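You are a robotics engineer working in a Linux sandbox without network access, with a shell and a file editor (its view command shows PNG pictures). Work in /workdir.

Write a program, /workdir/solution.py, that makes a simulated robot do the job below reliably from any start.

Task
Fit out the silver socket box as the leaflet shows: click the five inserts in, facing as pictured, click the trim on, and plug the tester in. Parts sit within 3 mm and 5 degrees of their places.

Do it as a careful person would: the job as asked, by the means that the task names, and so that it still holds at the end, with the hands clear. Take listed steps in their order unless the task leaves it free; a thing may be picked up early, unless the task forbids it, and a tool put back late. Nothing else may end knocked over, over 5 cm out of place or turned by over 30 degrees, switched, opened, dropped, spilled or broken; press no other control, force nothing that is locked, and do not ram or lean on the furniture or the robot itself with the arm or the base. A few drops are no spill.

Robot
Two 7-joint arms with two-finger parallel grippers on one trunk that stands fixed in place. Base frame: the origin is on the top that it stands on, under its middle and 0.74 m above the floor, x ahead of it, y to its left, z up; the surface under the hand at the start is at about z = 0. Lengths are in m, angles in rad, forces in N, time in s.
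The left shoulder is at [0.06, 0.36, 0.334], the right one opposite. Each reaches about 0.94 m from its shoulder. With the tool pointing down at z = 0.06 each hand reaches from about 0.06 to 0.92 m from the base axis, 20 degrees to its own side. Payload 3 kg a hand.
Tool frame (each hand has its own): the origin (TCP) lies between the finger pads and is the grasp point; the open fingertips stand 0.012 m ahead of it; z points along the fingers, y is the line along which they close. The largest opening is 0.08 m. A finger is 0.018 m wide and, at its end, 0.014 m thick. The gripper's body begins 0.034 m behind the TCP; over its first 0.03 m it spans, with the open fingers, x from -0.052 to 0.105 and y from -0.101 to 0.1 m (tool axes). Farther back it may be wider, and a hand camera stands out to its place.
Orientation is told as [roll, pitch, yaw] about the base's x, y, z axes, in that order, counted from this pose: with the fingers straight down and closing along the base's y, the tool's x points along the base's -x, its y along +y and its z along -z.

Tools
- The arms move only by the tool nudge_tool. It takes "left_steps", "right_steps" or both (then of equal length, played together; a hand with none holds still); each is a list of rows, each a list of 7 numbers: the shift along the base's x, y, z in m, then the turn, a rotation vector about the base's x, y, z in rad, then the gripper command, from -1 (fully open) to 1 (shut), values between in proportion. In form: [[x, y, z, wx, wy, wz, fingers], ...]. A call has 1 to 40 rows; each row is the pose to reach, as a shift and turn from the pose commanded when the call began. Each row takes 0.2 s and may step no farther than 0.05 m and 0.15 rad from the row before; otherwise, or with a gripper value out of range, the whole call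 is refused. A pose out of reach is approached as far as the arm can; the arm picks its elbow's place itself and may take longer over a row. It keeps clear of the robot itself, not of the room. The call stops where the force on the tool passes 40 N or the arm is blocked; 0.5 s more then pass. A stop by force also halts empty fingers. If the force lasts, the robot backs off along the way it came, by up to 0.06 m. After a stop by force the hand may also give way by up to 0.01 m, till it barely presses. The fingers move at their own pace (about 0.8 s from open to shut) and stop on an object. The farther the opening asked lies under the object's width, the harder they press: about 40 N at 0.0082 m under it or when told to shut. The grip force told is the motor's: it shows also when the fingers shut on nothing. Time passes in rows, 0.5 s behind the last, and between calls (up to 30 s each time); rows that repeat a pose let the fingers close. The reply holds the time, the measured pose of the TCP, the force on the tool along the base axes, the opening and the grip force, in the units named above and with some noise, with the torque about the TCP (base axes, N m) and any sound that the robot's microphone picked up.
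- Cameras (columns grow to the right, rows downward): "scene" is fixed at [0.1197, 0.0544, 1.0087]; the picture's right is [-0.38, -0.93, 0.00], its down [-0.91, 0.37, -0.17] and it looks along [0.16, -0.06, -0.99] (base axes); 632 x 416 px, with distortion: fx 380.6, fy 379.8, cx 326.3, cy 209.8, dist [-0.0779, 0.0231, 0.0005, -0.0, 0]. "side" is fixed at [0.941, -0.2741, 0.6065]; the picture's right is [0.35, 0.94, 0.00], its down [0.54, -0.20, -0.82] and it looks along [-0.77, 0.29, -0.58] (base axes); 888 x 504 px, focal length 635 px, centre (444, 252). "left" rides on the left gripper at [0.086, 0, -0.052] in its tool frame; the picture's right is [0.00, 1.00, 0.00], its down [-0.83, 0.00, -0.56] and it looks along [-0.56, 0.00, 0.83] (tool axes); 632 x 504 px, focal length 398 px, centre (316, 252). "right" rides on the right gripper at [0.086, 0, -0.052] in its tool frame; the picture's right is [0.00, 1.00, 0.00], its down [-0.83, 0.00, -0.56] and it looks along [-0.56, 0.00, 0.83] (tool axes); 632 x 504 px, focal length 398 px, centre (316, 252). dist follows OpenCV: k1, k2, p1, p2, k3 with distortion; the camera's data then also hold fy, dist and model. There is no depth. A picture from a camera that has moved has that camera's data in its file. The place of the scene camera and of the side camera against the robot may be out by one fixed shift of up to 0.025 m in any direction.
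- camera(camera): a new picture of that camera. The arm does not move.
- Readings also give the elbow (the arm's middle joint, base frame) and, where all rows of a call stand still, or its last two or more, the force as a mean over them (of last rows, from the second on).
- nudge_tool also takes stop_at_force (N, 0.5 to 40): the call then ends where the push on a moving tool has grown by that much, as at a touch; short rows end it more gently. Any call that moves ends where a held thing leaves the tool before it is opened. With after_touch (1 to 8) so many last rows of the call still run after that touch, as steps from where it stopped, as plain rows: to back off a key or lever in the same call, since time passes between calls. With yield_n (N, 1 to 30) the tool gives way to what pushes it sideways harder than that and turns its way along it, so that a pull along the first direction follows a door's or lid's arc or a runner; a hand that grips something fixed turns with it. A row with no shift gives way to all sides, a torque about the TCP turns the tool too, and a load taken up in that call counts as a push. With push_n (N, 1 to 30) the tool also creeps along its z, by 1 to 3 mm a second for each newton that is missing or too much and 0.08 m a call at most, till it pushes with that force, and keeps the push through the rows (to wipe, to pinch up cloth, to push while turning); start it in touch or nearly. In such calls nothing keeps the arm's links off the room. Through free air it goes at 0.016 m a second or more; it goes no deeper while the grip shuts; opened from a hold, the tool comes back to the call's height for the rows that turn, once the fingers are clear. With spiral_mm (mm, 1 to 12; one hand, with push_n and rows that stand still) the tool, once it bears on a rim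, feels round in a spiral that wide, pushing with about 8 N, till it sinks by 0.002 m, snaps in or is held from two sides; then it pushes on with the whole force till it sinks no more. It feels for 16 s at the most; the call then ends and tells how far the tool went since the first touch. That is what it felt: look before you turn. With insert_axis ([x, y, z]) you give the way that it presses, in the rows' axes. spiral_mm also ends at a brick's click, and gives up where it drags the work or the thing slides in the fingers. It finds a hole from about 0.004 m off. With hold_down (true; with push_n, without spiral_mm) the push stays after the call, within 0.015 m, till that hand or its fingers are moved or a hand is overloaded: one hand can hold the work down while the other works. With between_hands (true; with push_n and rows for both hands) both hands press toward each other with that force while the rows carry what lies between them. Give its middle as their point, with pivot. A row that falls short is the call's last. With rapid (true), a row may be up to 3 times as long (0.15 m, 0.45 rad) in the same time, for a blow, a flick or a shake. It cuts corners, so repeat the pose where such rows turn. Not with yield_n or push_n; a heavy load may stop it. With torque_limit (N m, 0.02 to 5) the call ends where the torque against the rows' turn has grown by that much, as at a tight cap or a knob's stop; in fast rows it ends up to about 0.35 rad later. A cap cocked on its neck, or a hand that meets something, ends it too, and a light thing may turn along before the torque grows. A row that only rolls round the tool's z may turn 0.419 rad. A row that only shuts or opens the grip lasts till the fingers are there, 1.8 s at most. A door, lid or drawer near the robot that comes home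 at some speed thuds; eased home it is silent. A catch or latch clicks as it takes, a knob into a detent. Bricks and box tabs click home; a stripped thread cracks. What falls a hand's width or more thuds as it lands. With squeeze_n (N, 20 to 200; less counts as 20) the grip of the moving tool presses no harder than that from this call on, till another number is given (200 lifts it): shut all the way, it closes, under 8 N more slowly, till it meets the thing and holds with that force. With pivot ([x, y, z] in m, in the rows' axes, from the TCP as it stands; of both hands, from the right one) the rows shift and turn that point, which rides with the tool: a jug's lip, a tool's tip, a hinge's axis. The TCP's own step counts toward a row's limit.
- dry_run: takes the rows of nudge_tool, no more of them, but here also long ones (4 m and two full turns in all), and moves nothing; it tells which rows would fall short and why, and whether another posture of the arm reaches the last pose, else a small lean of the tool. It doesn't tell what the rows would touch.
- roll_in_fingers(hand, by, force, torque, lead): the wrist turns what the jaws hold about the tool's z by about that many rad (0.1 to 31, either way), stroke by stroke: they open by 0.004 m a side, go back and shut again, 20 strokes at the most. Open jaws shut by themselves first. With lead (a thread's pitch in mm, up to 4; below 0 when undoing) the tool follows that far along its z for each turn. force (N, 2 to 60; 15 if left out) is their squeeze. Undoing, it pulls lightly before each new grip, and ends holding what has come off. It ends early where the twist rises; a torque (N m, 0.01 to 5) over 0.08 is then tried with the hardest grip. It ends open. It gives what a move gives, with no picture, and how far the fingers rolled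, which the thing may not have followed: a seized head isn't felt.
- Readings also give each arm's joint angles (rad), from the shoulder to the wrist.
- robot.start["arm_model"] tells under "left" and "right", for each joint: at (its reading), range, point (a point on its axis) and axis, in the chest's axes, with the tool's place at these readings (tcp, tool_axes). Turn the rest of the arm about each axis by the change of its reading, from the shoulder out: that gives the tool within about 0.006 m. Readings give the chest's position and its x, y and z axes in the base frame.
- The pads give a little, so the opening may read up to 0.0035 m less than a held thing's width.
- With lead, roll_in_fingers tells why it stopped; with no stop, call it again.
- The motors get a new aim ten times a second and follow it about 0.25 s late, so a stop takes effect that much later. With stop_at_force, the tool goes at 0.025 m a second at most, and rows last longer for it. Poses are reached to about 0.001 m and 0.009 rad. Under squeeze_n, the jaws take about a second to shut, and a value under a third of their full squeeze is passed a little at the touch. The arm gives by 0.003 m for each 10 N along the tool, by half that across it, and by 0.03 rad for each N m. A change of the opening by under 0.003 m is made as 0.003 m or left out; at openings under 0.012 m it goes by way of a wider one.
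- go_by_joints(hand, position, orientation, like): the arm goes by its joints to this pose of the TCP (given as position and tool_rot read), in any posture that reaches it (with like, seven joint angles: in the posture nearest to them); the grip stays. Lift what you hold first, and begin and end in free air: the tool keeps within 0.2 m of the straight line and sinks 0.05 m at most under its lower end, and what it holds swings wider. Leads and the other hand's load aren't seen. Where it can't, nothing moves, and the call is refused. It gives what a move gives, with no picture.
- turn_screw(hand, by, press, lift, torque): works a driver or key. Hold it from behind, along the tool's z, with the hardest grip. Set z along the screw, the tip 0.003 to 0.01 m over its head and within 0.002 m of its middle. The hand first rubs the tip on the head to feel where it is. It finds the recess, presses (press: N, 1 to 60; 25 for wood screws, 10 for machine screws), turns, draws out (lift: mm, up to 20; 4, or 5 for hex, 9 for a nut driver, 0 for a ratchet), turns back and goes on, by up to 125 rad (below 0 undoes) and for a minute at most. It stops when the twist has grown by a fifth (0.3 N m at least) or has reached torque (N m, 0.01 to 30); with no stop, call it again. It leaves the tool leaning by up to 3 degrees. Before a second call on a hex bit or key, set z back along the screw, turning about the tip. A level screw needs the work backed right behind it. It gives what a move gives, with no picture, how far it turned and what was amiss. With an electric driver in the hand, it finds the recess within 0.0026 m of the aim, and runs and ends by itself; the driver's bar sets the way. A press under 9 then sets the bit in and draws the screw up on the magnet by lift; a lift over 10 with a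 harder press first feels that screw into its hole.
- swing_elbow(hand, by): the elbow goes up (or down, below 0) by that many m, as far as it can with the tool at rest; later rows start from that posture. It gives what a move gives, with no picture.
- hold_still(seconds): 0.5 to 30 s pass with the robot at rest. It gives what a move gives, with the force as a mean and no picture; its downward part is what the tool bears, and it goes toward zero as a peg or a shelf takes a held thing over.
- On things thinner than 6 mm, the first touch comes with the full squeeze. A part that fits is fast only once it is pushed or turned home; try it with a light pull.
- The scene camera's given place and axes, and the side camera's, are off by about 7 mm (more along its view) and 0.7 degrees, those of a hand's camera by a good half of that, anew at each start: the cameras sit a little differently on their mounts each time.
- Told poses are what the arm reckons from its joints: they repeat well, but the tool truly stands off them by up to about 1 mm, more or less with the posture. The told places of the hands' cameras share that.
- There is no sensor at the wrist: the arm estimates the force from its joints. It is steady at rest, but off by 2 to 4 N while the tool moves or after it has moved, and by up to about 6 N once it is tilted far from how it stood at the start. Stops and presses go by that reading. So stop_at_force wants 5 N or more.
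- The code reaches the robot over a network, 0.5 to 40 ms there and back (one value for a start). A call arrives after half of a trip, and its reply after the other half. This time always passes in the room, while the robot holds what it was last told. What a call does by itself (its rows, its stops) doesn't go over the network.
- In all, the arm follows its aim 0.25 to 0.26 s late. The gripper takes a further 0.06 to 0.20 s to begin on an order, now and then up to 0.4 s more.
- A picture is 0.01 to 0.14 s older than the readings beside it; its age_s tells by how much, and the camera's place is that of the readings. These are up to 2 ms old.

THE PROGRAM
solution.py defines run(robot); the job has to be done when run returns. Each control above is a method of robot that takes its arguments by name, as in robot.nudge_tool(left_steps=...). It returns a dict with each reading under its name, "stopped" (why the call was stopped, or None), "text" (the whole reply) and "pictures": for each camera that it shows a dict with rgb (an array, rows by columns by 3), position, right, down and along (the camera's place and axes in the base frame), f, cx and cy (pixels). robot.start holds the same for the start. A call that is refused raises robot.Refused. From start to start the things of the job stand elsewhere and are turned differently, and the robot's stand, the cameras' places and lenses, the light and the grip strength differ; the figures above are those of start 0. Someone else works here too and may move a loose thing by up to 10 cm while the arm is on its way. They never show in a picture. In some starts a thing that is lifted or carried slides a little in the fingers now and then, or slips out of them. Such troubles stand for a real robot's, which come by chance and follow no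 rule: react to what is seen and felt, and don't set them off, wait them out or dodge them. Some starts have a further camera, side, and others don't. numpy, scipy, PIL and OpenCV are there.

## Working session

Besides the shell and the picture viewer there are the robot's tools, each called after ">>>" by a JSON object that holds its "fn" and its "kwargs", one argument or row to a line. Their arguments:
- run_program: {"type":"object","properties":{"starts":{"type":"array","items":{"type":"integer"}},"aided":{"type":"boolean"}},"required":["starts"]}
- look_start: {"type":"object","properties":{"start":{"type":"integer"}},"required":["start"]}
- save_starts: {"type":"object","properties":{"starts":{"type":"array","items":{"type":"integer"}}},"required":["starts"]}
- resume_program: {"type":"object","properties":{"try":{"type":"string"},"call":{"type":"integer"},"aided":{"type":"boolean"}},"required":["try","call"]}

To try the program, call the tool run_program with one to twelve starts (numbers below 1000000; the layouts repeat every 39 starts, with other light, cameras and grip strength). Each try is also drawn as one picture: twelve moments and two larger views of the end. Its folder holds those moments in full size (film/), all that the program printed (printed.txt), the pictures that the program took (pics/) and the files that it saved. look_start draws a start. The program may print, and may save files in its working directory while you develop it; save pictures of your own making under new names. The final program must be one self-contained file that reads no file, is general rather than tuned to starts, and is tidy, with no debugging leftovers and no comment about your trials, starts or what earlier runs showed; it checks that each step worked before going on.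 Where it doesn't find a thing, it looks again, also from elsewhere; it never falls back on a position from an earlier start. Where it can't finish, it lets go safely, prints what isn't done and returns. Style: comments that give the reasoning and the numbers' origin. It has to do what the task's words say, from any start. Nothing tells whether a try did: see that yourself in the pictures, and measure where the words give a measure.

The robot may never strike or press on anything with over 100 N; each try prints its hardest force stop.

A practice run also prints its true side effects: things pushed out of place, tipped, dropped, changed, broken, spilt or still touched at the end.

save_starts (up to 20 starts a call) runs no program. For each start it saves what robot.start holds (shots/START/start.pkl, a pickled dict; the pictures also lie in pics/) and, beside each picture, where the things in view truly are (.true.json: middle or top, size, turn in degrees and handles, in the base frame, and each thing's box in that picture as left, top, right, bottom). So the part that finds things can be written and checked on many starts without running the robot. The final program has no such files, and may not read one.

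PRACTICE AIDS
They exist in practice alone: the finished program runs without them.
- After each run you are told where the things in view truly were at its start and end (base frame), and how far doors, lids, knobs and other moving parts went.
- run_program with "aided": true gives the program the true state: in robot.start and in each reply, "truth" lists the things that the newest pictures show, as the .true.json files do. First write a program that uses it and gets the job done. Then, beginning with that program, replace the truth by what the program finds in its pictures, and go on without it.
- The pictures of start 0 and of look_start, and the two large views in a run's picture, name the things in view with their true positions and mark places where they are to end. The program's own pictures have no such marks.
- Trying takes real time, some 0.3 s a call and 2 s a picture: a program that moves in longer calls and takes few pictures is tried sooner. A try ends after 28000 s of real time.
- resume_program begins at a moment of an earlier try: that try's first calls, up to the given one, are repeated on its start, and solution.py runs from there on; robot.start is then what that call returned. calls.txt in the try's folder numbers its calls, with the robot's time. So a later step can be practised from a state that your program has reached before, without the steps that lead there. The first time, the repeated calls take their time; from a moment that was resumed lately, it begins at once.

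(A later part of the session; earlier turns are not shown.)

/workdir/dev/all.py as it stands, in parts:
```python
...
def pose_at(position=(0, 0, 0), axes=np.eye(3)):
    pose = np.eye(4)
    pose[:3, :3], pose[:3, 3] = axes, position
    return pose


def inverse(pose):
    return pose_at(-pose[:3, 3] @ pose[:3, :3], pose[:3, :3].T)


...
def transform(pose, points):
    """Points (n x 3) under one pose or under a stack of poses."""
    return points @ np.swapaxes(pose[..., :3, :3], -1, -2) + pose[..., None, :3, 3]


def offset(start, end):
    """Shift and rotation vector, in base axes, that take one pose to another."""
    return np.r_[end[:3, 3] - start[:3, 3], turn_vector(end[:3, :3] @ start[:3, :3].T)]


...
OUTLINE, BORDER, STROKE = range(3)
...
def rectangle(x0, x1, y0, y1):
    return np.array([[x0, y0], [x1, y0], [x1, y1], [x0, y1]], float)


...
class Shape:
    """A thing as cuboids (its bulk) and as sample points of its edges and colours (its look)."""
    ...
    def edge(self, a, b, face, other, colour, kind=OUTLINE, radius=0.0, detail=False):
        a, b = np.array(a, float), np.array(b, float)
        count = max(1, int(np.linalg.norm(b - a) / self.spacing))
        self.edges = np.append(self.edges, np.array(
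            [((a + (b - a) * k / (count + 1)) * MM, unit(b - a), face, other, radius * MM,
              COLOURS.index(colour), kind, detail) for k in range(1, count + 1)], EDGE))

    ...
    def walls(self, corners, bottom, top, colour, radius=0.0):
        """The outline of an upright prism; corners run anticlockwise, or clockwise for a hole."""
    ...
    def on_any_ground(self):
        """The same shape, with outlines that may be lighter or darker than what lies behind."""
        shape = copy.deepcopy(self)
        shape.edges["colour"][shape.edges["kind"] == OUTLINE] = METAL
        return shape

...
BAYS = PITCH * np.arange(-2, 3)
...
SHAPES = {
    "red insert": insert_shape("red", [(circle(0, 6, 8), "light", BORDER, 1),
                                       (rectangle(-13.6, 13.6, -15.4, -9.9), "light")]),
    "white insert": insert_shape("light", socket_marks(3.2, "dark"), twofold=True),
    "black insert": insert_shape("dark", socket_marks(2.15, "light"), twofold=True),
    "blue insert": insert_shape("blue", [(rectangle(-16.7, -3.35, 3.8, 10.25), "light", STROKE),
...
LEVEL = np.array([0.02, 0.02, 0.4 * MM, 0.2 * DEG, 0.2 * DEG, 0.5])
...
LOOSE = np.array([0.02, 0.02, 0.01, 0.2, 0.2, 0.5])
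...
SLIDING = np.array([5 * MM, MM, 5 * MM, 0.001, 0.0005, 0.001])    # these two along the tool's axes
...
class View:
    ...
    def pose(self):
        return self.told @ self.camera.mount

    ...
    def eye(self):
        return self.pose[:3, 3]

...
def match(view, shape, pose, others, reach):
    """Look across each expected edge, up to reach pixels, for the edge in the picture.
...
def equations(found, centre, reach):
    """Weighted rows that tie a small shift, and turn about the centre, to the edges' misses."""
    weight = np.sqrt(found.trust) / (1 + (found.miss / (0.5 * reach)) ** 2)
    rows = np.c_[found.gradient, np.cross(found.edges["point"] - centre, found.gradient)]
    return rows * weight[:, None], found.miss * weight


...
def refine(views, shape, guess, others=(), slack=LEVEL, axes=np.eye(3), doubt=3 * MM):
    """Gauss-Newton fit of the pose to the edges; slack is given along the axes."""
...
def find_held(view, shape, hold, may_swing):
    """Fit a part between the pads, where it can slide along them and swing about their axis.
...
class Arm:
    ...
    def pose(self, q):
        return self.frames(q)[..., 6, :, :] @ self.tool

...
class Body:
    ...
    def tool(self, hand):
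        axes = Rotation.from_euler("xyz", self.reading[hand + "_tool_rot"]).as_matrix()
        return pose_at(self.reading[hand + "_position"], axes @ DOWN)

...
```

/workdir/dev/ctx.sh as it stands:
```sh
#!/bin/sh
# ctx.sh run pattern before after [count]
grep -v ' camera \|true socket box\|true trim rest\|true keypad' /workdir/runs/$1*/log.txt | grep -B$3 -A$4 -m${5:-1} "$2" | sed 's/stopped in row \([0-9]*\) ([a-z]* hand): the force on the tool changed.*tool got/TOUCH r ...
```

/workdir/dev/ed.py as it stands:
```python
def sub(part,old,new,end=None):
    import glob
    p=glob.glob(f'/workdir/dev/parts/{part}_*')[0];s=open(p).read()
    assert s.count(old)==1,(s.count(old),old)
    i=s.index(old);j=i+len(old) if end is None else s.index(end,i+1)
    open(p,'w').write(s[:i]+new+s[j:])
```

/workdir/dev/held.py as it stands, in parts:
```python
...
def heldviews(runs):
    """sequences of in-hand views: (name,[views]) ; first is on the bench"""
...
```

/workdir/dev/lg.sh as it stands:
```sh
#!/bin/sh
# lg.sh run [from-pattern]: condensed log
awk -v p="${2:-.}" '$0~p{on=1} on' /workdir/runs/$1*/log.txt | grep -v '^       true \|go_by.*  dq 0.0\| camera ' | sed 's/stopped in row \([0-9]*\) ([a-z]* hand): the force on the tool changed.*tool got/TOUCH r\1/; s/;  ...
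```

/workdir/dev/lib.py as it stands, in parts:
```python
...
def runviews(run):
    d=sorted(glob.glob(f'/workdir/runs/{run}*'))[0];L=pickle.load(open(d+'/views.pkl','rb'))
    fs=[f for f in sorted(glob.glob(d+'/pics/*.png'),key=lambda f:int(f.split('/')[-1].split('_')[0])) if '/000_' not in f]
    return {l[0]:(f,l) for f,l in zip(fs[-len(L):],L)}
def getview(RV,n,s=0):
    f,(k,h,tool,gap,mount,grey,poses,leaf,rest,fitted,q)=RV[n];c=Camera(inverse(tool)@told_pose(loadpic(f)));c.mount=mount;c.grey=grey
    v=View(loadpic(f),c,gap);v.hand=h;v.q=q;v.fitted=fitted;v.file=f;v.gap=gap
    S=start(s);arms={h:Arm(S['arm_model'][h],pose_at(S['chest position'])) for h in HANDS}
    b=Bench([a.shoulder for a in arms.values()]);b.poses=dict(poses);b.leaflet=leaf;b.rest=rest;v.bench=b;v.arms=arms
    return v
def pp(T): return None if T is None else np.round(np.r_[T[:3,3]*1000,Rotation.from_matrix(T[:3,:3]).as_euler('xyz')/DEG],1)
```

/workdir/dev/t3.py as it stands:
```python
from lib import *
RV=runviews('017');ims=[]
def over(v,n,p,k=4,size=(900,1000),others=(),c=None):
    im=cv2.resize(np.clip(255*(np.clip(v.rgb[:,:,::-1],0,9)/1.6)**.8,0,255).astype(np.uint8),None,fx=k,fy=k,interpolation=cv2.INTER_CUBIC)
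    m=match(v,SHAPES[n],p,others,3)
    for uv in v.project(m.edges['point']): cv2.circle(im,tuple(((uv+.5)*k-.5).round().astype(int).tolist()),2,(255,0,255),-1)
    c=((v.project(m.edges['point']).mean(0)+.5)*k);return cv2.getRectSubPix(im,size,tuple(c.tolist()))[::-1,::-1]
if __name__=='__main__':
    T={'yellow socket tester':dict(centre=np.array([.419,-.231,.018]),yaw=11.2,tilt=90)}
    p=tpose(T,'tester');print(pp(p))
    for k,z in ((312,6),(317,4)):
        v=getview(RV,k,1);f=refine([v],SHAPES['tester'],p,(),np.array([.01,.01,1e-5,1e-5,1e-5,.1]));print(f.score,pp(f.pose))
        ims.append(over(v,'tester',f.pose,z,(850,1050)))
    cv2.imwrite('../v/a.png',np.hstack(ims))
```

```bash
cd /workdir && dev/ctx.sh 023_start4 '#148 ' 18 8; echo; dev/ctx.sh 023_start0 '#547 ' 12 8; echo; dev/lg.sh 023_start11 '===== tester' | head -40; grep -n "tester" runs/023_start11/log.txt | head -20
```

```text
 #138 t269 nudge r [419.3 319.2 38.8] [ 0.2 -0.1 44.1] F [ 0.3 -0.2 -0.3] gap 60.8 
find_held blue insert 0.90 d[-0.1 0.3 -0. -0. -0. -0. ] 
 #140 t270 nudge r [419.3 319.3 39. ] [ 0.2 -0.1 44.1] F [ 0.3 -0.1 -0.3] gap 44.0 
 true blue charger insert (0.42, 0.32, 0.019, 44.0, 0)
 #141 t279 nudge r [353.8 184.1 108. ] [ 0. -0.2 168.3] F [-0.7 0.7 -0.8] gap 44.0 
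 true blue charger insert (0.354, 0.184, 0.088, 168.0, 0)
 #142 t285 nudge r [299.7 72.7 106.4] [ 0. 0.3 -90.1] F [-1.6 0.7 -0.6] gap 44.0 
 true blue charger insert (0.3, 0.073, 0.086, -90.0, 0)
find_held blue insert 0.88 d[-0.1 -0.8 0.2 -0. 0. -0. ] 
aimed [-0.9 -0.5 -0.1 0. 0. -0. ] 
 #144 t287 nudge r [299.7 72.8 84. ] [ 0. 0.2 -89.6] F [-0.2 0.7 -0.1] gap 44.0 
 true blue charger insert (0.3, 0.073, 0.064, -90.0, 0)
find_held blue insert 0.88 d[ 0. -0. 0. -0. 0. 0.] 
aimed [ 0. -0.3 0.1 -0. 0. 0. ] 
 #146 t288 nudge r [300.8 72.9 84. ] [ 0. 0.2 -90.1] F [-0.7 0.2 -0.4] gap 44.0 
 true blue charger insert (0.301, 0.073, 0.064, -90.0, 0)
 #147 t290 nudge r [300.5 73.5 79.6] [ 0. 0.2 -90.1] F [-1.4 -0.1 0.3] gap 44.0 TOUCH r8 
 true blue charger insert (0.301, 0.074, 0.059, -90.0, 0)
 #148 t293 nudge r [299.7 72.2 54.2] [ 0.3 0.1 -90. ] F [-1.4 -0.3 0.5] gap 44.0 stopped in row 2 (right hand): the force on the tool passed its limit at 40 N (the readin
 true blue charger insert (0.3, 0.073, 0.034, -90.0, 0)
 #149 t294 nudge r [299.7 72.1 54.2] [ 0.3 0.1 -90. ] F [-0.6 -0.4 0.1] gap 52.9 
 true blue charger insert (0.3, 0.073, 0.032, -90.0, 0)
 #150 t297 nudge r [299.7 71.8 114. ] [ 0.3 0.2 -90. ] F [-1.3 0.2 0.1] gap 52.9 
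 #151 t298 go_by r [300.5 73. 119.1] [ 0.3 0.1 -90. ] F [ 0.2 -0.2 -1.5] gap 52.9 dq 0.00
 #152 t300 nudge r [300.3 73.1 119.1] [ -0.1 0.2 -90. ] F [-0.3 -0.2 -1.1] gap 79.9 
refit blue insert 0.88 [299.4 72. 31.4 0.1 -0. -89.5] d[-0.8 -1.2 0.4 -0.1 -0.1 0.6] 
refit blue insert 0.88 [299.4 72. 31.4 0.1 -0. -89.5] d[ 0.1 -0.1 -2.6 -0.1 0.2 0.5] 

 true yellow socket tester (0.3, 0.027, 0.065, -90.0, 0)
 #538 t1004 nudge l [343.5 26. 122.4] [ -0.3 -45.1 179.3] F [ 1. -1.3 0.6] gap 48.0 
 #539 t1006 go_by l [330.3 48.4 236.3] [ -0.2 -44.8 179.3] F [ 0.3 -1.6 -0.4] gap 48.0 dq 0.01
 #540 t1009 go_by l [301. 26.6 144.7] [ 0. 0.3 -90.6] F [1.5 0.2 0.3] gap 48.0 dq 0.12
 #541 t1011 nudge l [301.1 26.6 144.6] [ 0. 0.3 -90.6] F [1.4 0.2 0.3] gap 79.9 
refit tester 0.54 [300.2 28.8 73.2 0.6 -14.9 -90.7] d[ -0.4 1.6 4.7 -14.9 -0.4 -0. ] 
refit tester 0.91 [300.1 27.4 75.7 0. 0. -90.7] d[-0.6 0.9 1. -0.1 0. -0.3] 
 #543 t1012 nudge l [301. 26.6 144.6] [ 0. 0.3 -90.6] F [1.5 0.3 0.3] gap 43.9 
 #544 t1014 nudge l [300.4 27.6 120.3] [ -0.2 -0.2 -90.6] F [1.8 0.5 0.8] gap 43.9 
 #545 t1017 nudge l [300.6 27.2 86.3] [ 0.2 -0.3 -90.6] F [ 1. -0.3 0.6] gap 43.9 
 #546 t1018 nudge l [300.6 27.2 86.3] [ 0.2 -0.3 -90.5] F [ 1. -0.6 0.5] gap 36.0 
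 true yellow socket tester (0.3, 0.027, 0.065, -90.0, 1)
 #547 t1024 nudge l [300.5 26.5 79.9] [ 0.3 -0.2 -90.4] F [-0.1 1. 2.5] gap 36.0 stopped in row 26 (left hand): the force on the tool passed its limit at 46 N (the readin
 true yellow socket tester (0.3, 0.027, 0.059, -90.0, 1)
 #548 t1025 nudge l [300.5 26.4 79.8] [ 0.2 -0.2 -90.4] F [0.8 0.6 1.1] gap 43.9 
 #549 t1028 nudge l [299.8 27. 140.1] [ 0.2 -0.2 -90.4] F [ 0.5 -0.1 -2.3] gap 43.9 
 #550 t1029 go_by l [300.7 30.2 158.1] [ 0.1 4.1 -89.9] F [ 0.7 -0.7 -0.2] gap 43.9 dq 0.00
 #551 t1030 nudge l [300.8 30.1 157.6] [ 0.1 4.2 -89.9] F [ 0.5 0.4 -0.2] gap 79.9 
refit tester 0.90 [300.4 26.4 69.1 -0. 0.1 -90.4] d[-0.3 -0.8 0.6 0. 0. 0.2] 
refit tester 0.90 [300.4 26.4 69.1 -0. 0.1 -90.4] d[ 0.2 -1.1 -6.6 0. 0. 0.4] 
 #553 t1032 go_by l [370.1 360.8 439.3] [ 0.1 -0.3 -0.1] F [ 0.4 -1.5 1.3] gap 79.9 dq 0.01

===== tester
next_move tester right take [ 291. -199.4 27.9 -180. -45. 93. ] goal [300. 26.5 68.3 -0. 0.1 -90.3] slack 0.006 open 0.046 
 #274 t518 nudge r [ 293.7 -252.7 80.5] [ 0.1 45.1 -86.7] F [ 1.4 -0.3 1.1] gap 80.0 
refit stand 0.74 [ 245.3 -244.9 12.5 0.1 -0. -90.8] d[-0.4 0.3 0.1 -0. -0.1 -0.8] 
refit tester 0.56 [ 292.6 -203.2 23.5 91.6 4.8 3.1] d[ 1.4 1.1 5.7 1.4 4.9 -0. ] 
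 #276 t520 nudge r [ 293.7 -252.7 80.5] [ 0.1 45.1 -86.7] F [ 1.4 -0.3 1.1] gap 56.1 
 #277 t522 nudge r [ 297.2 -223.2 57.7] [ -7. 46.3 -92.2] F [ 0.3 -1.5 3.1] gap 56.1 
 #278 t525 nudge r [ 292.7 -198.4 34.1] [ -7. 46.3 -92.2] F [-0.2 -1.1 3.7] gap 56.1 
find_held tester 0.41 d[ 2.1 0.8 1.1 0. 0. -0. ] 
 #280 t526 nudge r [ 292.9 -198.9 34.1] [ -7.2 46.6 -92.4] F [ 0. -0.7 3.3] gap 40.9 
 #281 t535 nudge r [290.2 27.5 150.7] [ -3.9 6.4 -129.2] F [0.6 0.1 0.1] gap 39.9 
 #282 t541 nudge r [309.4 27.4 103.1] [ 0. -45.1 179.7] F [-0.1 -0.4 -0.3] gap 39.9 
find_held tester 0.38 d[-7.7 -0.6 11.7 0. -0. -0. ] 
aimed [ 0.3 0.1 0.2 -0. -0. 0. ] 
 #284 t543 nudge r [323.1 27. 91.6] [ 0. -45.1 179.7] F [-0.3 0. 0.9] gap 39.9 
find_held tester 0.49 d[ 6. -0.4 -4.5 -0. -1.6 0. ] 
aimed [ 0.6 0.3 0.2 0. -0. 0. ] 
 #286 t544 nudge r [316.8 25.7 93.4] [ -0.4 -43.7 180. ] F [ 0.9 -0.7 -0.2] gap 39.9 
 #287 t545 nudge r [316.3 26.6 93.3] [ 0.2 -43.5 179.5] F [ 1.3 -0.7 -0.9] gap 39.9 
 #288 t550 nudge r [316.4 26.7 70.4] [ 0.2 -43.5 179.6] F [0.1 0.4 1.2] gap 39.9 
 #289 t551 nudge r [316.4 26.7 70.4] [ 0.2 -43.5 179.6] F [0.1 0.4 1.7] gap 48.1 
 #290 t554 nudge r [357.7 26.3 113.4] [ 0.2 -43.5 179.5] F [-1.3 -1. 0.2] gap 48.1 
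 #292 t558 nudge r [300.1 26.2 138.6] [ -0.1 0.3 -90.2] F [1.1 1.5 1.2] gap 80.0 
refit tester 0.23 [ 302.2 33.8 77.4 4. 7. -175.1] d[ 2.2 7.2 9. 2.6 -8.4 -84.9] 
refit tester 0.35 [305.3 27. 69.6 -11.5 -4.1 97.7] d[ 4.7 0. 0.9 16.7 7. -171.6] 
TROUBLE it does not sit in its place
find tester False 0.00 None 
refit tester 0.33 [ 302.3 33. 84. -3.2 6.4 -177.8] d[ 2.3 6.5 15.7 7.5 -2.4 -87.2] 
find tester False 0.00 None 
refit tester 0.64 [303.7 26.6 67.5 -2.4 -0.9 89.5] d[ 3.6 0.1 -0.9 -3.7 -1.5 179.8] 
find tester True 0.84 [305.2 26.5 68.5 179.1 0.6 89.4] (5.4s)
find tester True 0.94 [304.3 26.5 68.1 179.3 -0. -90.5] (7.4s)
refit tester 0.33 [ 302.3 33. 84. -3.2 6.4 -177.8] d[ 2.3 6.5 15.7 7.5 -2.4 -87.2] 
refit tester 0.64 [303.7 26.6 67.5 -2.4 -0.9 89.5] d[ 3.6 0.1 -0.9 -3.7 -1.5 179.8] 
refit tester 0.88 [304.7 26.9 68.6 179.9 0. -90.8] d[ 0.5 0.3 0.5 0.1 -0.6 -0.3] 
refit tester 0.92 [ 304.5 26.6 68.2 -180. 0.1 -89.8] d[ 0.2 0.1 0.1 0.1 -0.7 0.7] 
confirm tester 2 0.89 [304.4 26.9 67.8 179.7 0.2 -90. ] (2.5s)
next_move tester right take [ 306.5 26.9 67.9 -179.8 45. 0.1] goal [370. 260. 17.8 -90. 0. -45. ] slack 0 open 0.050 (1.7s)
refit tester 0.88 [304.2 26.3 67.9 180. 0. -90.1] d[-0.2 -0.6 0.1 -0.1 -0.3 -0.1] 
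 #305 t589 nudge r [359.6 26.6 120.7] [ -0.1 -45. -179.8] F [-0.7 0.1 0.8] gap 50.0 
8:       true yellow socket tester (0.294, -0.209, 0.02, -177.0, 77)
20:       true tester stand (0.245, -0.245, 0.013, -90.0, 0)
53:find tester False 0.00 None (0.0s)
54:find tester False 0.92 [ 291.2 -204.2   17.8   90.     0.     3. ] (0.3s)
55:find tester False 0.68 [ 294.1 -202.8   17.8   90.    -0.  -176.5] (0.3s)
56:find tester False 0.66 [ 294.6 -203.4   17.8   90.     0.     3. ] (0.3s)
445:       true yellow socket tester (0.294, -0.209, 0.02, -177.0, 76)
480:===== tester
481:next_move tester right take [ 291.  -199.4   27.9 -180.   -45.    93. ] goal [300.   26.5  68.3  -0.    0.1 -90.3] slack 0.006 open 0.046 (0.4s)
489:refit tester 0.56 [ 292.6 -203.2   23.5   91.6    4.8    3.1] d[ 1.4  1.1  5.7  1.4  4.9 -0. ] (0.1s)
494:find_held tester 0.41 d[ 2.1  0.8  1.1  0.   0.  -0. ] (0.1s)
496:       true yellow socket tester (0.293, -0.21, 0.02, -177.0, 77)
498:       true yellow socket tester (0.278, 0.013, 0.145, 142.0, 117)
500:       true yellow socket tester (0.293, 0.027, 0.114, 90.0, 169)
502:find_held tester 0.38 d[-7.7 -0.6 11.7  0.  -0.  -0. ] (0.5s)
505:       true yellow socket tester (0.307, 0.027, 0.103, 90.0, 169)
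507:find_held tester 0.49 d[ 6.  -0.4 -4.5 -0.  -1.6  0. ] (0.5s)
510:       true yellow socket tester (0.301, 0.026, 0.105, 90.0, 167)
512:       true yellow socket tester (0.3, 0.027, 0.104, 90.0, 167)
514:       true yellow socket tester (0.3, 0.027, 0.081, 90.0, 167)
```

```bash
cd /workdir && cat dev/dims.py | head -60; cat dev/held.py | head -50
```

```text
from common import *
from scipy.optimize import least_squares
from scipy.ndimage import map_coordinates, gaussian_filter1d
from scipy.spatial.transform import Rotation as Rot
def cor(p,c):
    R=np.array([p['right'],p['down'],p['along']]).T;q=dict(p)
    q['position']=p['position']+R@c[:3];R=R@Rot.from_rotvec(c[3:]).as_matrix()
    q['right'],q['down'],q['along']=R.T;return q
P={n:loadpic(f'../runs/003_start0/pics/{n:03d}_right.png') for n in (16,18,21,23,26,28,30,32,35)}
def U(x,y): return np.array([631-x%632,503-y%504],float)
# hand-read bay corners: (pic, bay, sx(right), sy(far), px)
C=[(16,0,-1,1,U(715,296)),(16,0,-1,-1,U(715,366)),(16,4,1,1,U(1131,296)),(16,4,1,-1,U(1131,365)),(16,2,-1,1,U(889,296)),(16,2,1,-1,U(958,365)),
(18,4,1,-1,U(1658,285)),(18,4,-1,-1,U(1552,286)),(18,4,1,1,U(1648,206)),(18,3,-1,-1,U(1422,286)),(21,0,-1,-1,U(141,789)),(21,0,1,1,U(255,710)),(21,2,1,-1,U(508,790)),
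(26,4,1,-1,U(1540,803)),(26,4,1,1,U(1630,804)),(26,3,-1,-1,U(1547,662)),(26,0,-1,-1,U(1556,528)),(28,4,1,-1,U(332,170)),(28,4,1,1,U(421,169))]
def corner(x,b,sx,sy): return np.array([x[0]+sy*x[5]/2,x[1]-(b-2)*x[3]-sx*x[4]/2,x[2]])
def f(x): return np.concatenate([proj(cor(P[n],x[6:]),corner(x,b,sx,sy))-uv for n,b,sx,sy,uv in C]+[x[6:9]/.004*.3,x[9:]/.007*.3])
x=least_squares(f,np.r_[.3,-.02,.04,.052,.041,.041,np.zeros(6)],x_scale=.001).x;print(x,f(x).std())
def finger(uv): return (uv[1]>372 and (uv[0]<170 or uv[0]>455)) or not(8<uv[0]<624 and 8<uv[1]<496)
def edge(p,X,T,w=3):
    a=proj(p,X);t=proj(p,X+T*1e-4)-a;t/=np.linalg.norm(t);n=np.array([-t[1],t[0]])
    if finger(a): return None
    s=np.arange(-w-2,w+2.01,.25);pts=a+s[:,None,None]*n+np.arange(-2,3)[None,:,None]*t
    v=np.stack([map_coordinates(p['rgb'][...,c].astype(float),[pts[...,1],pts[...,0]],order=1).mean(1) for c in range(3)],1)
    g=np.linalg.norm(gaussian_filter1d(v,3,axis=0,order=1),axis=1)[8:-8];k=g.argmax()
    if k in(0,len(g)-1) or g[k]<1: return None
    return a+n*(s[8+k]+.125*(g[k-1]-g[k+1])/(g[k-1]-2*g[k]+g[k+1])),n
for it in range(3):
    O=[]
    for n in P:
        p=cor(P[n],x[6:]);L=[]
        for b in range(5):
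            for s in(-1,1):
                for t in np.linspace(-.8,.8,5):
                    for a,T in(((s,t),[1,0,0]),((t,s),[0,1,0])):
                        e=edge(p,corner(x,b,*a),np.array(T))
                        if e: L.append((b,*a,*e[0],*e[1]))
        O.append((n,np.array(L)))
    def f(x): return np.concatenate([((proj(cor(P[n],x[6:]),np.stack([x[0]+L[:,2]*x[5]/2,x[1]-(L[:,0]-2)*x[3]-L[:,1]*x[4]/2,0*L[:,0]+x[2]],1))-L[:,3:5]-.5)*L[:,5:]).sum(1) for n,L in O]+[x[6:9]/.004*.3,x[9:]/.007*.3])
    x=least_squares(f,x,x_scale=.001,loss='cauchy',f_scale=.4).x;print(x*1000,np.median(abs(f(x))),len(f(x)))
pickle.dump(x,open('cal0.pkl','wb'))
Q={n:cor(P[n],x[6:]) for n in P}
for q in Q.values(): q['cx']-=.5;q['cy']-=.5
T=truth(0)
def face(p,name,z=.038,w=.06,h=.06,res=.00015):
    t=T[name];a=np.radians(t['yaw']);u=np.array([np.cos(a),np.sin(a),0]);v=np.array([np.sin(a),-np.cos(a),0])
    im=rect(p,[*t['centre'][:2],z],u,v,w,h,res)[:,:,::-1];im=np.clip(im*1.5,0,255).astype(np.uint8).copy()
    for i in range(0,int(w*1000)+1,5):
        for j in range(0,int(h*1000)+1,5): cv2.circle(im,(int(i/1000/res),int(j/1000/res)),2 if (i,j)==(int(w*500),int(h*500)) else 1,(255,255,0),-1)
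    return im
L={n:loadpic(f'../runs/003_start0/pics/{n:03d}_left.png') for n in (39,41,43,46)}
r0=cor(start(0)['pictures']['right'],x[6:])
ims=[face(r0,'red breaker insert'),face(Q[32],'white socket insert'),face(L[39],'blue charger insert'),face(L[41],'green network insert'),face(Q[35],'green network insert'),face(Q[26],'white socket insert'),face(Q[35],'yellow socket tester',.036,.08,.08,.0002),face(Q[35],'yellow socket tester',.018,.08,.08,.0002),face(Q[28],'tester stand',.025,.08,.08,.0002)]
for n,(a,b) in ((35,(402,72)),(23,(555,145)),(26,(115,215))):
    ims.append(cv2.resize(np.clip(P[n]['rgb'][::-1,::-1,::-1][b-66:b+67,a-66:a+67]*2.,0,255).astype(np.uint8),(400,400),interpolation=cv2.INTER_CUBIC))
cv2.imwrite('../v/a.png',np.vstack([mont(ims,4),face(Q[16],'black trim frame',.02,.32,.08,.0002)]))
from t3 import *
import re,copy
def heldviews(runs):
    """sequences of in-hand views: (name,[views]) ; first is on the bench"""
    out=[]
    for d in sorted(sum([glob.glob(f'/workdir/runs/{r}*') for r in runs],[])):
        run=d.split('/')[-1];s=int(run.split('start')[1]);RV=runviews(run+'/../'+run if 0 else run);L=open(d+'/log.txt').read();cur=None
        for m in re.finditer(r'(next_move)|#(\d+) camera \w+\n(?:       true.*\n)*find_held ([a-z ]+) 0',L):
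            if m[1]: cur=None;continue
            if cur is None: cur=(m[3],[]);out.append(cur)
            v=getview(RV,int(m[2]),0);v.id=f'{run}#{m[2]}';cur[1].append(v)
    return out
def anyedge(s):
    s=copy.copy(s);s.edges=s.edges.copy();s.edges['colour'][s.edges['kind']==OUTLINE]=METAL;return s
```

```bash
cd /workdir/dev && cat > u2.py <<'E'
from t3 import *
import re
from scipy.optimize import least_squares
def mk(d):
    L,W,a,b,t=d
    s=Shape("dark",spacing=5)
    s.walls(rectangle(-L,L,-W,W),-t,t,"dark")
    for x in BAYS: s.walls(rectangle(x-a,x+a,-b,b)[::-1],-t,t,"dark")
    s.cuboids=SHAPES['trim'].cuboids;s.patches=SHAPES['trim'].patches
    return s
V=[]
for run in ('023_start0','023_start3','023_start4','023_start11','023_start14'):
    RV=runviews(run);T=open(f'../runs/{run}/log.txt').read();T=T[T.index('===== trim'):]
    ks=[int(m[1]) for m in re.finditer(r'#(\d+) camera',T)]
    for k in ks[:2]+(ks[3:6] if '14' in run else []):
        v=getview(RV,k,0);p=v.bench.poses.get('trim',None)
        if p is None: continue
        f=refine([v],SHAPES['trim'],p,(),LOOSE);V.append([v,f.pose,run,k])
d=np.array([136,29,23.2,23.2,4.])
for it in range(4):
    s=mk(d);S=[mk(d+.01*e) for e in np.eye(5)];A=[];B=[]
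    for e in V:
        v=e[0];f=refine([v],s,e[1],(),LOOSE);e[1]=f.pose
        m=match(v,s,f.pose,(),2.5);own=transform(inverse(f.pose),m.edges['point'])
        idx=np.linalg.norm(own[:,None]-s.edges['point'][None],axis=2).argmin(1)
        J=np.array([(((t.edges['point'][idx]-s.edges['point'][idx])@f.pose[:3,:3].T)*m.gradient).sum(1)/.01 for t in S]).T
        J=np.c_[J,np.ones(len(J))]
        r,w=equations(m,f.pose[:3,3],2.5);wt=np.sqrt(m.trust)/(1+(m.miss/1.25)**2);J=J*wt[:,None]
        P=np.eye(len(r))-r@np.linalg.pinv(r);A.append(P@J);B.append(P@w)
        if it in(0,3): print(e[2],e[3],round(f.score,2),pp(f.pose))
    A=np.vstack(A);B=np.concatenate(B)
    x=np.linalg.lstsq(A[:,:5],B,rcond=None)[0];d=d+x;print(np.round(d,2),np.round(np.linalg.lstsq(A,B,rcond=None)[0],2))
RV=runviews('023_start11');v=getview(RV,275,0)
cv2.imwrite('../v/a.png',over(v,'tester',v.bench.poses['tester'],3,(1200,1000)))
E
python u2.py
```

```text
023_start0 182 0.88 [399.5 -55.7  15.5  -0.1   0.3  86.4]
023_start0 186 0.79 [399.  -56.1  15.5   0.1   0.2  86.5]
023_start3 197 0.89 [389.   25.9  15.6  -0.1  -0.1  91.3]
023_start3 201 0.8 [389.   25.9  16.2  -0.2  -0.3  91.3]
023_start4 194 0.84 [424.2  23.3  15.2  -0.3   0.4  99.3]
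023_start4 198 0.69 [422.9  23.8  15.2  -1.8   0.   99.4]
023_start11 207 0.88 [390.1  48.5  15.2  -0.1   0.3 100.2]
023_start11 211 0.8 [390.1  48.9  15.5   0.1   0.4 100.2]
023_start14 198 0.78 [375.8 -47.7  15.4   0.6   0.1  90.6]
023_start14 202 0.65 [375.2 -47.5  15.4   0.7   0.2  90.5]
023_start14 212 0.94 [430.3 199.4   2.5   0.3   0.2  90.1]
023_start14 216 0.93 [430.3 199.5   2.1   0.2   0.3  90.1]
[135.03  28.77  23.16  23.22   3.94] [-0.96 -0.23 -0.04  0.02 -0.06 -0.01]
[135.08  28.73  23.12  23.2    3.87] [ 0.01 -0.06 -0.03 -0.02 -0.08  0.04]
[135.15  28.72  23.09  23.17   3.82] [ 0.04 -0.02 -0.03 -0.02 -0.05  0.03]
023_start0 182 0.9 [399.5 -55.3  16.2  -0.2   0.1  86.5]
023_start0 186 0.81 [399.1 -55.9  15.9   0.3  -0.1  86.5]
023_start3 197 0.9 [389.1  25.7  16.2   0.1   0.   91.3]
023_start3 201 0.88 [389.1  25.6  16.3  -0.2   0.2  91.3]
023_start4 194 0.9 [424.2  24.   15.9  -0.2   0.1  99.3]
023_start4 198 0.76 [423.6  24.1  15.5  -0.3   0.1  99.3]
023_start11 207 0.9 [390.   49.3  16.3  -0.    0.  100.2]
023_start11 211 0.88 [390.1  49.3  15.8   0.    0.1 100.2]
023_start14 198 0.84 [375.6 -47.6  15.6   0.4   0.2  90.5]
023_start14 202 0.68 [375.4 -47.4  15.4   0.5   0.2  90.5]
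023_start14 212 0.95 [430.2 199.7   3.2   0.2  -0.   90.1]
023_start14 216 0.95 [430.3 199.8   2.9   0.2  -0.   90.1]
[135.18  28.7   23.05  23.13   3.79] [ 0.03 -0.02 -0.03 -0.03 -0.03  0.01]
```

View /workdir/v/a.png

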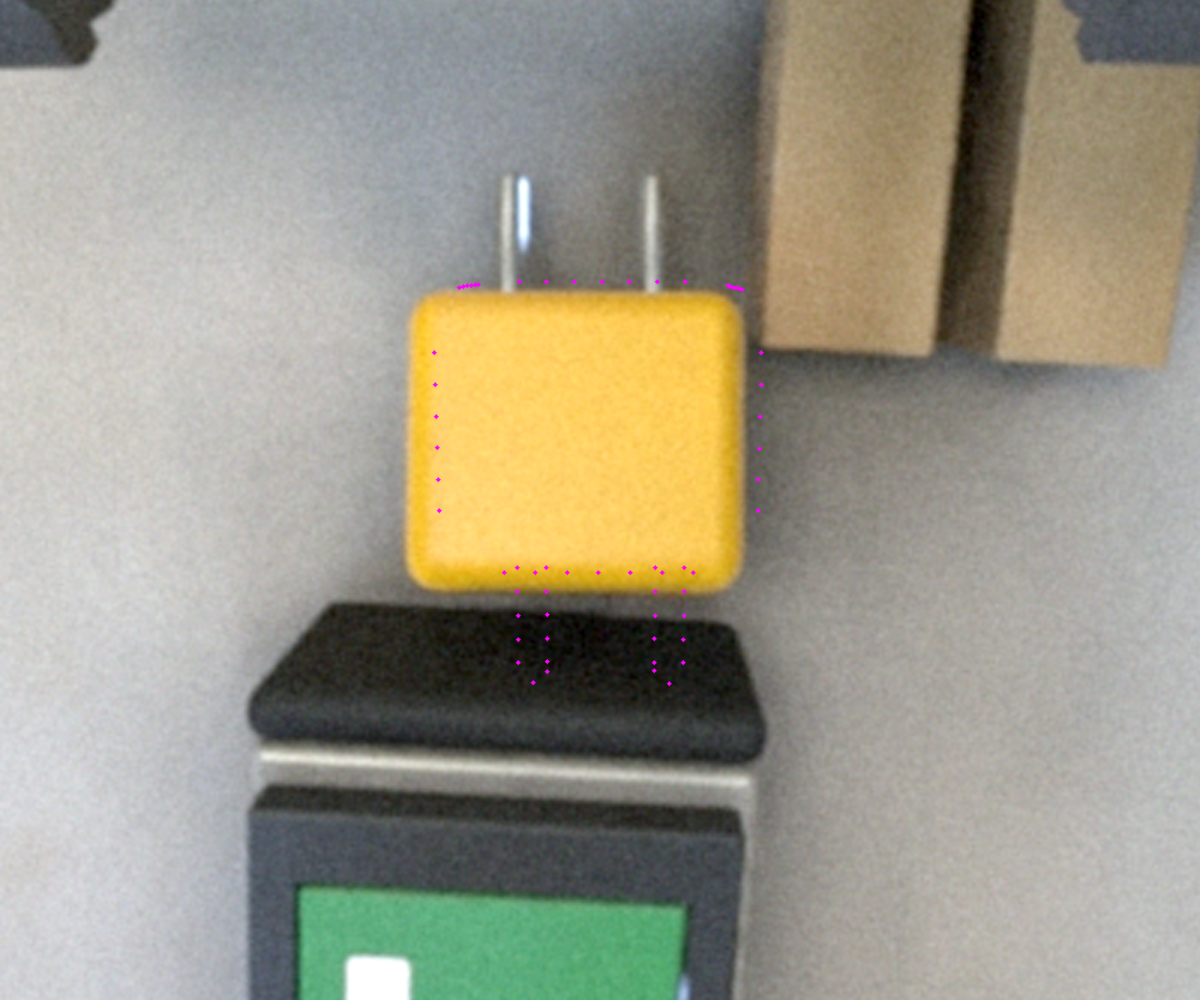

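```bash
cd /workdir/dev && cat > e1.py <<'E'
from ed import sub
sub('b','''    shape.walls(rectangle(-136, 136, -29, 29), -4, 4, "dark")
    for x in BAYS:
        shape.walls(rectangle(x - 23.2, x + 23.2, -23.2, 23.2)[::-1], -4, 4, "dark")
''','''    shape.walls(rectangle(-135.2, 135.2, -28.7, 28.7), -3.8, 3.8, "dark")
    for x in BAYS:
        shape.walls(rectangle(x - 23.1, x + 23.1, -23.1, 23.1)[::-1], -3.8, 3.8, "dark")
''')
E
python e1.py; cat > u3.py <<'E'
from held import *
import lib
S=[s for s in heldviews(['023','019','017','016']) if s[0]=='trim' and len(s[1])>1]
base=SHAPES['trim']
def var(anyg,crease):
    s=base.on_any_ground() if anyg else copy.deepcopy(base)
    if crease:
        for x in BAYS:
            for sg in(1,-1): s.edge((x+sg*23.1,-23.1,3.8),(x+sg*23.1,23.1,3.8),Z,-sg*X,'metal',BORDER)
    s.on_any_ground=lambda:s
    return s
rng=np.random.default_rng(0)
for a,c in ((1,0),(0,0),(1,1),(0,1)):
    sh=var(a,c);E=[];sc=[];rng=np.random.default_rng(0)
    for n,vs in S[:1]+S[-8:]:
        v=vs[0];f=refine([v],base,v.bench.poses['trim'],(),LEVEL);hold=inverse(f.pose)@v.tool
        f=refine([vs[1]],base,vs[1].tool@inverse(hold),(),SLIDING,vs[1].tool[:3,:3]);hold=inverse(f.pose)@vs[1].tool
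        for v in vs[1:]:
            for d in [(0,0,0),*(rng.uniform(-1,1,(3,3))*[.006,0,.003])]:
                f=find_held(v,sh,hold@pose_at(d),True);o=offset(inverse(hold),inverse(v.tool)@f.pose);E.append(np.linalg.norm(o*[1,1,1,.1,.1,.1])*1000);sc.append(f.score)
    E=np.array(E);print(a,c,len(E),np.percentile(E,[50,90,97,100]).round(1),(E>1.5).sum(),np.percentile(sc,[0,10,50]).round(2))
E
python u3.py
```

```text
Traceback (most recent call last):
  File "/workdir/dev/u3.py", line 3, in <module>
    S=[s for s in heldviews(['023','019','017','016']) if s[0]=='trim' and len(s[1])>1]
                  ~~~~~~~~~^^^^^^^^^^^^^^^^^^^^^^^^^^^
  File "/workdir/dev/held.py", line 7, in heldviews
    run=d.split('/')[-1];s=int(run.split('start')[1]);RV=runviews(run+'/../'+run if 0 else run);L=open(d+'/log.txt').read();cur=None
                                                         ~~~~~~~~^^^^^^^^^^^^^^^^^^^^^^^^^^^^^^
  File "/workdir/dev/lib.py", line 29, in runviews
    d=sorted(glob.glob(f'/workdir/runs/{run}*'))[0];L=pickle.load(open(d+'/views.pkl','rb'))
                                                                  ~~~~^^^^^^^^^^^^^^^^^^^^^
FileNotFoundError: [Errno 2] No such file or directory: '/workdir/runs/016_start1/views.pkl'
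```

```bash
cd /workdir/dev && sed -i "s/def heldviews(runs):/def heldviews(runs,only=None):/; s/            if cur is None: cur=(m\[3\]/            if only and m[3] not in only: continue\n            if cur is None: cur=(m[3]/" held.py && sed -i "s/heldviews(\['023','019','017','016'\])/heldviews(['023','019','017'],['trim'])/; s/S\[:1\]+S\[-8:\]/S[:4]+S[-6:]/" u3.py && sed -i "s#d=sorted(glob.glob(f'/workdir/runs/{run}\*'))\[0\]#d=sorted(glob.glob(f'/workdir/runs/{run}')+[]or glob.glob(f'/workdir/runs/{run}*'))[0]#" lib.py && time python u3.py
```

```text
1 0 84 [0.1 1.7 5.1 5.1] 11 [0.65 0.73 0.81]
0 0 84 [0.2 1.3 5.  5.3] 7 [0.61 0.67 0.76]
1 1 84 [0.2 1.1 1.5 5.9] 3 [0.56 0.68 0.79]
0 1 84 [0.2 1.  1.1 1.2] 0 [0.53 0.66 0.75]
real	3m19.091s
user	3m18.439s
sys	0m0.716s
```

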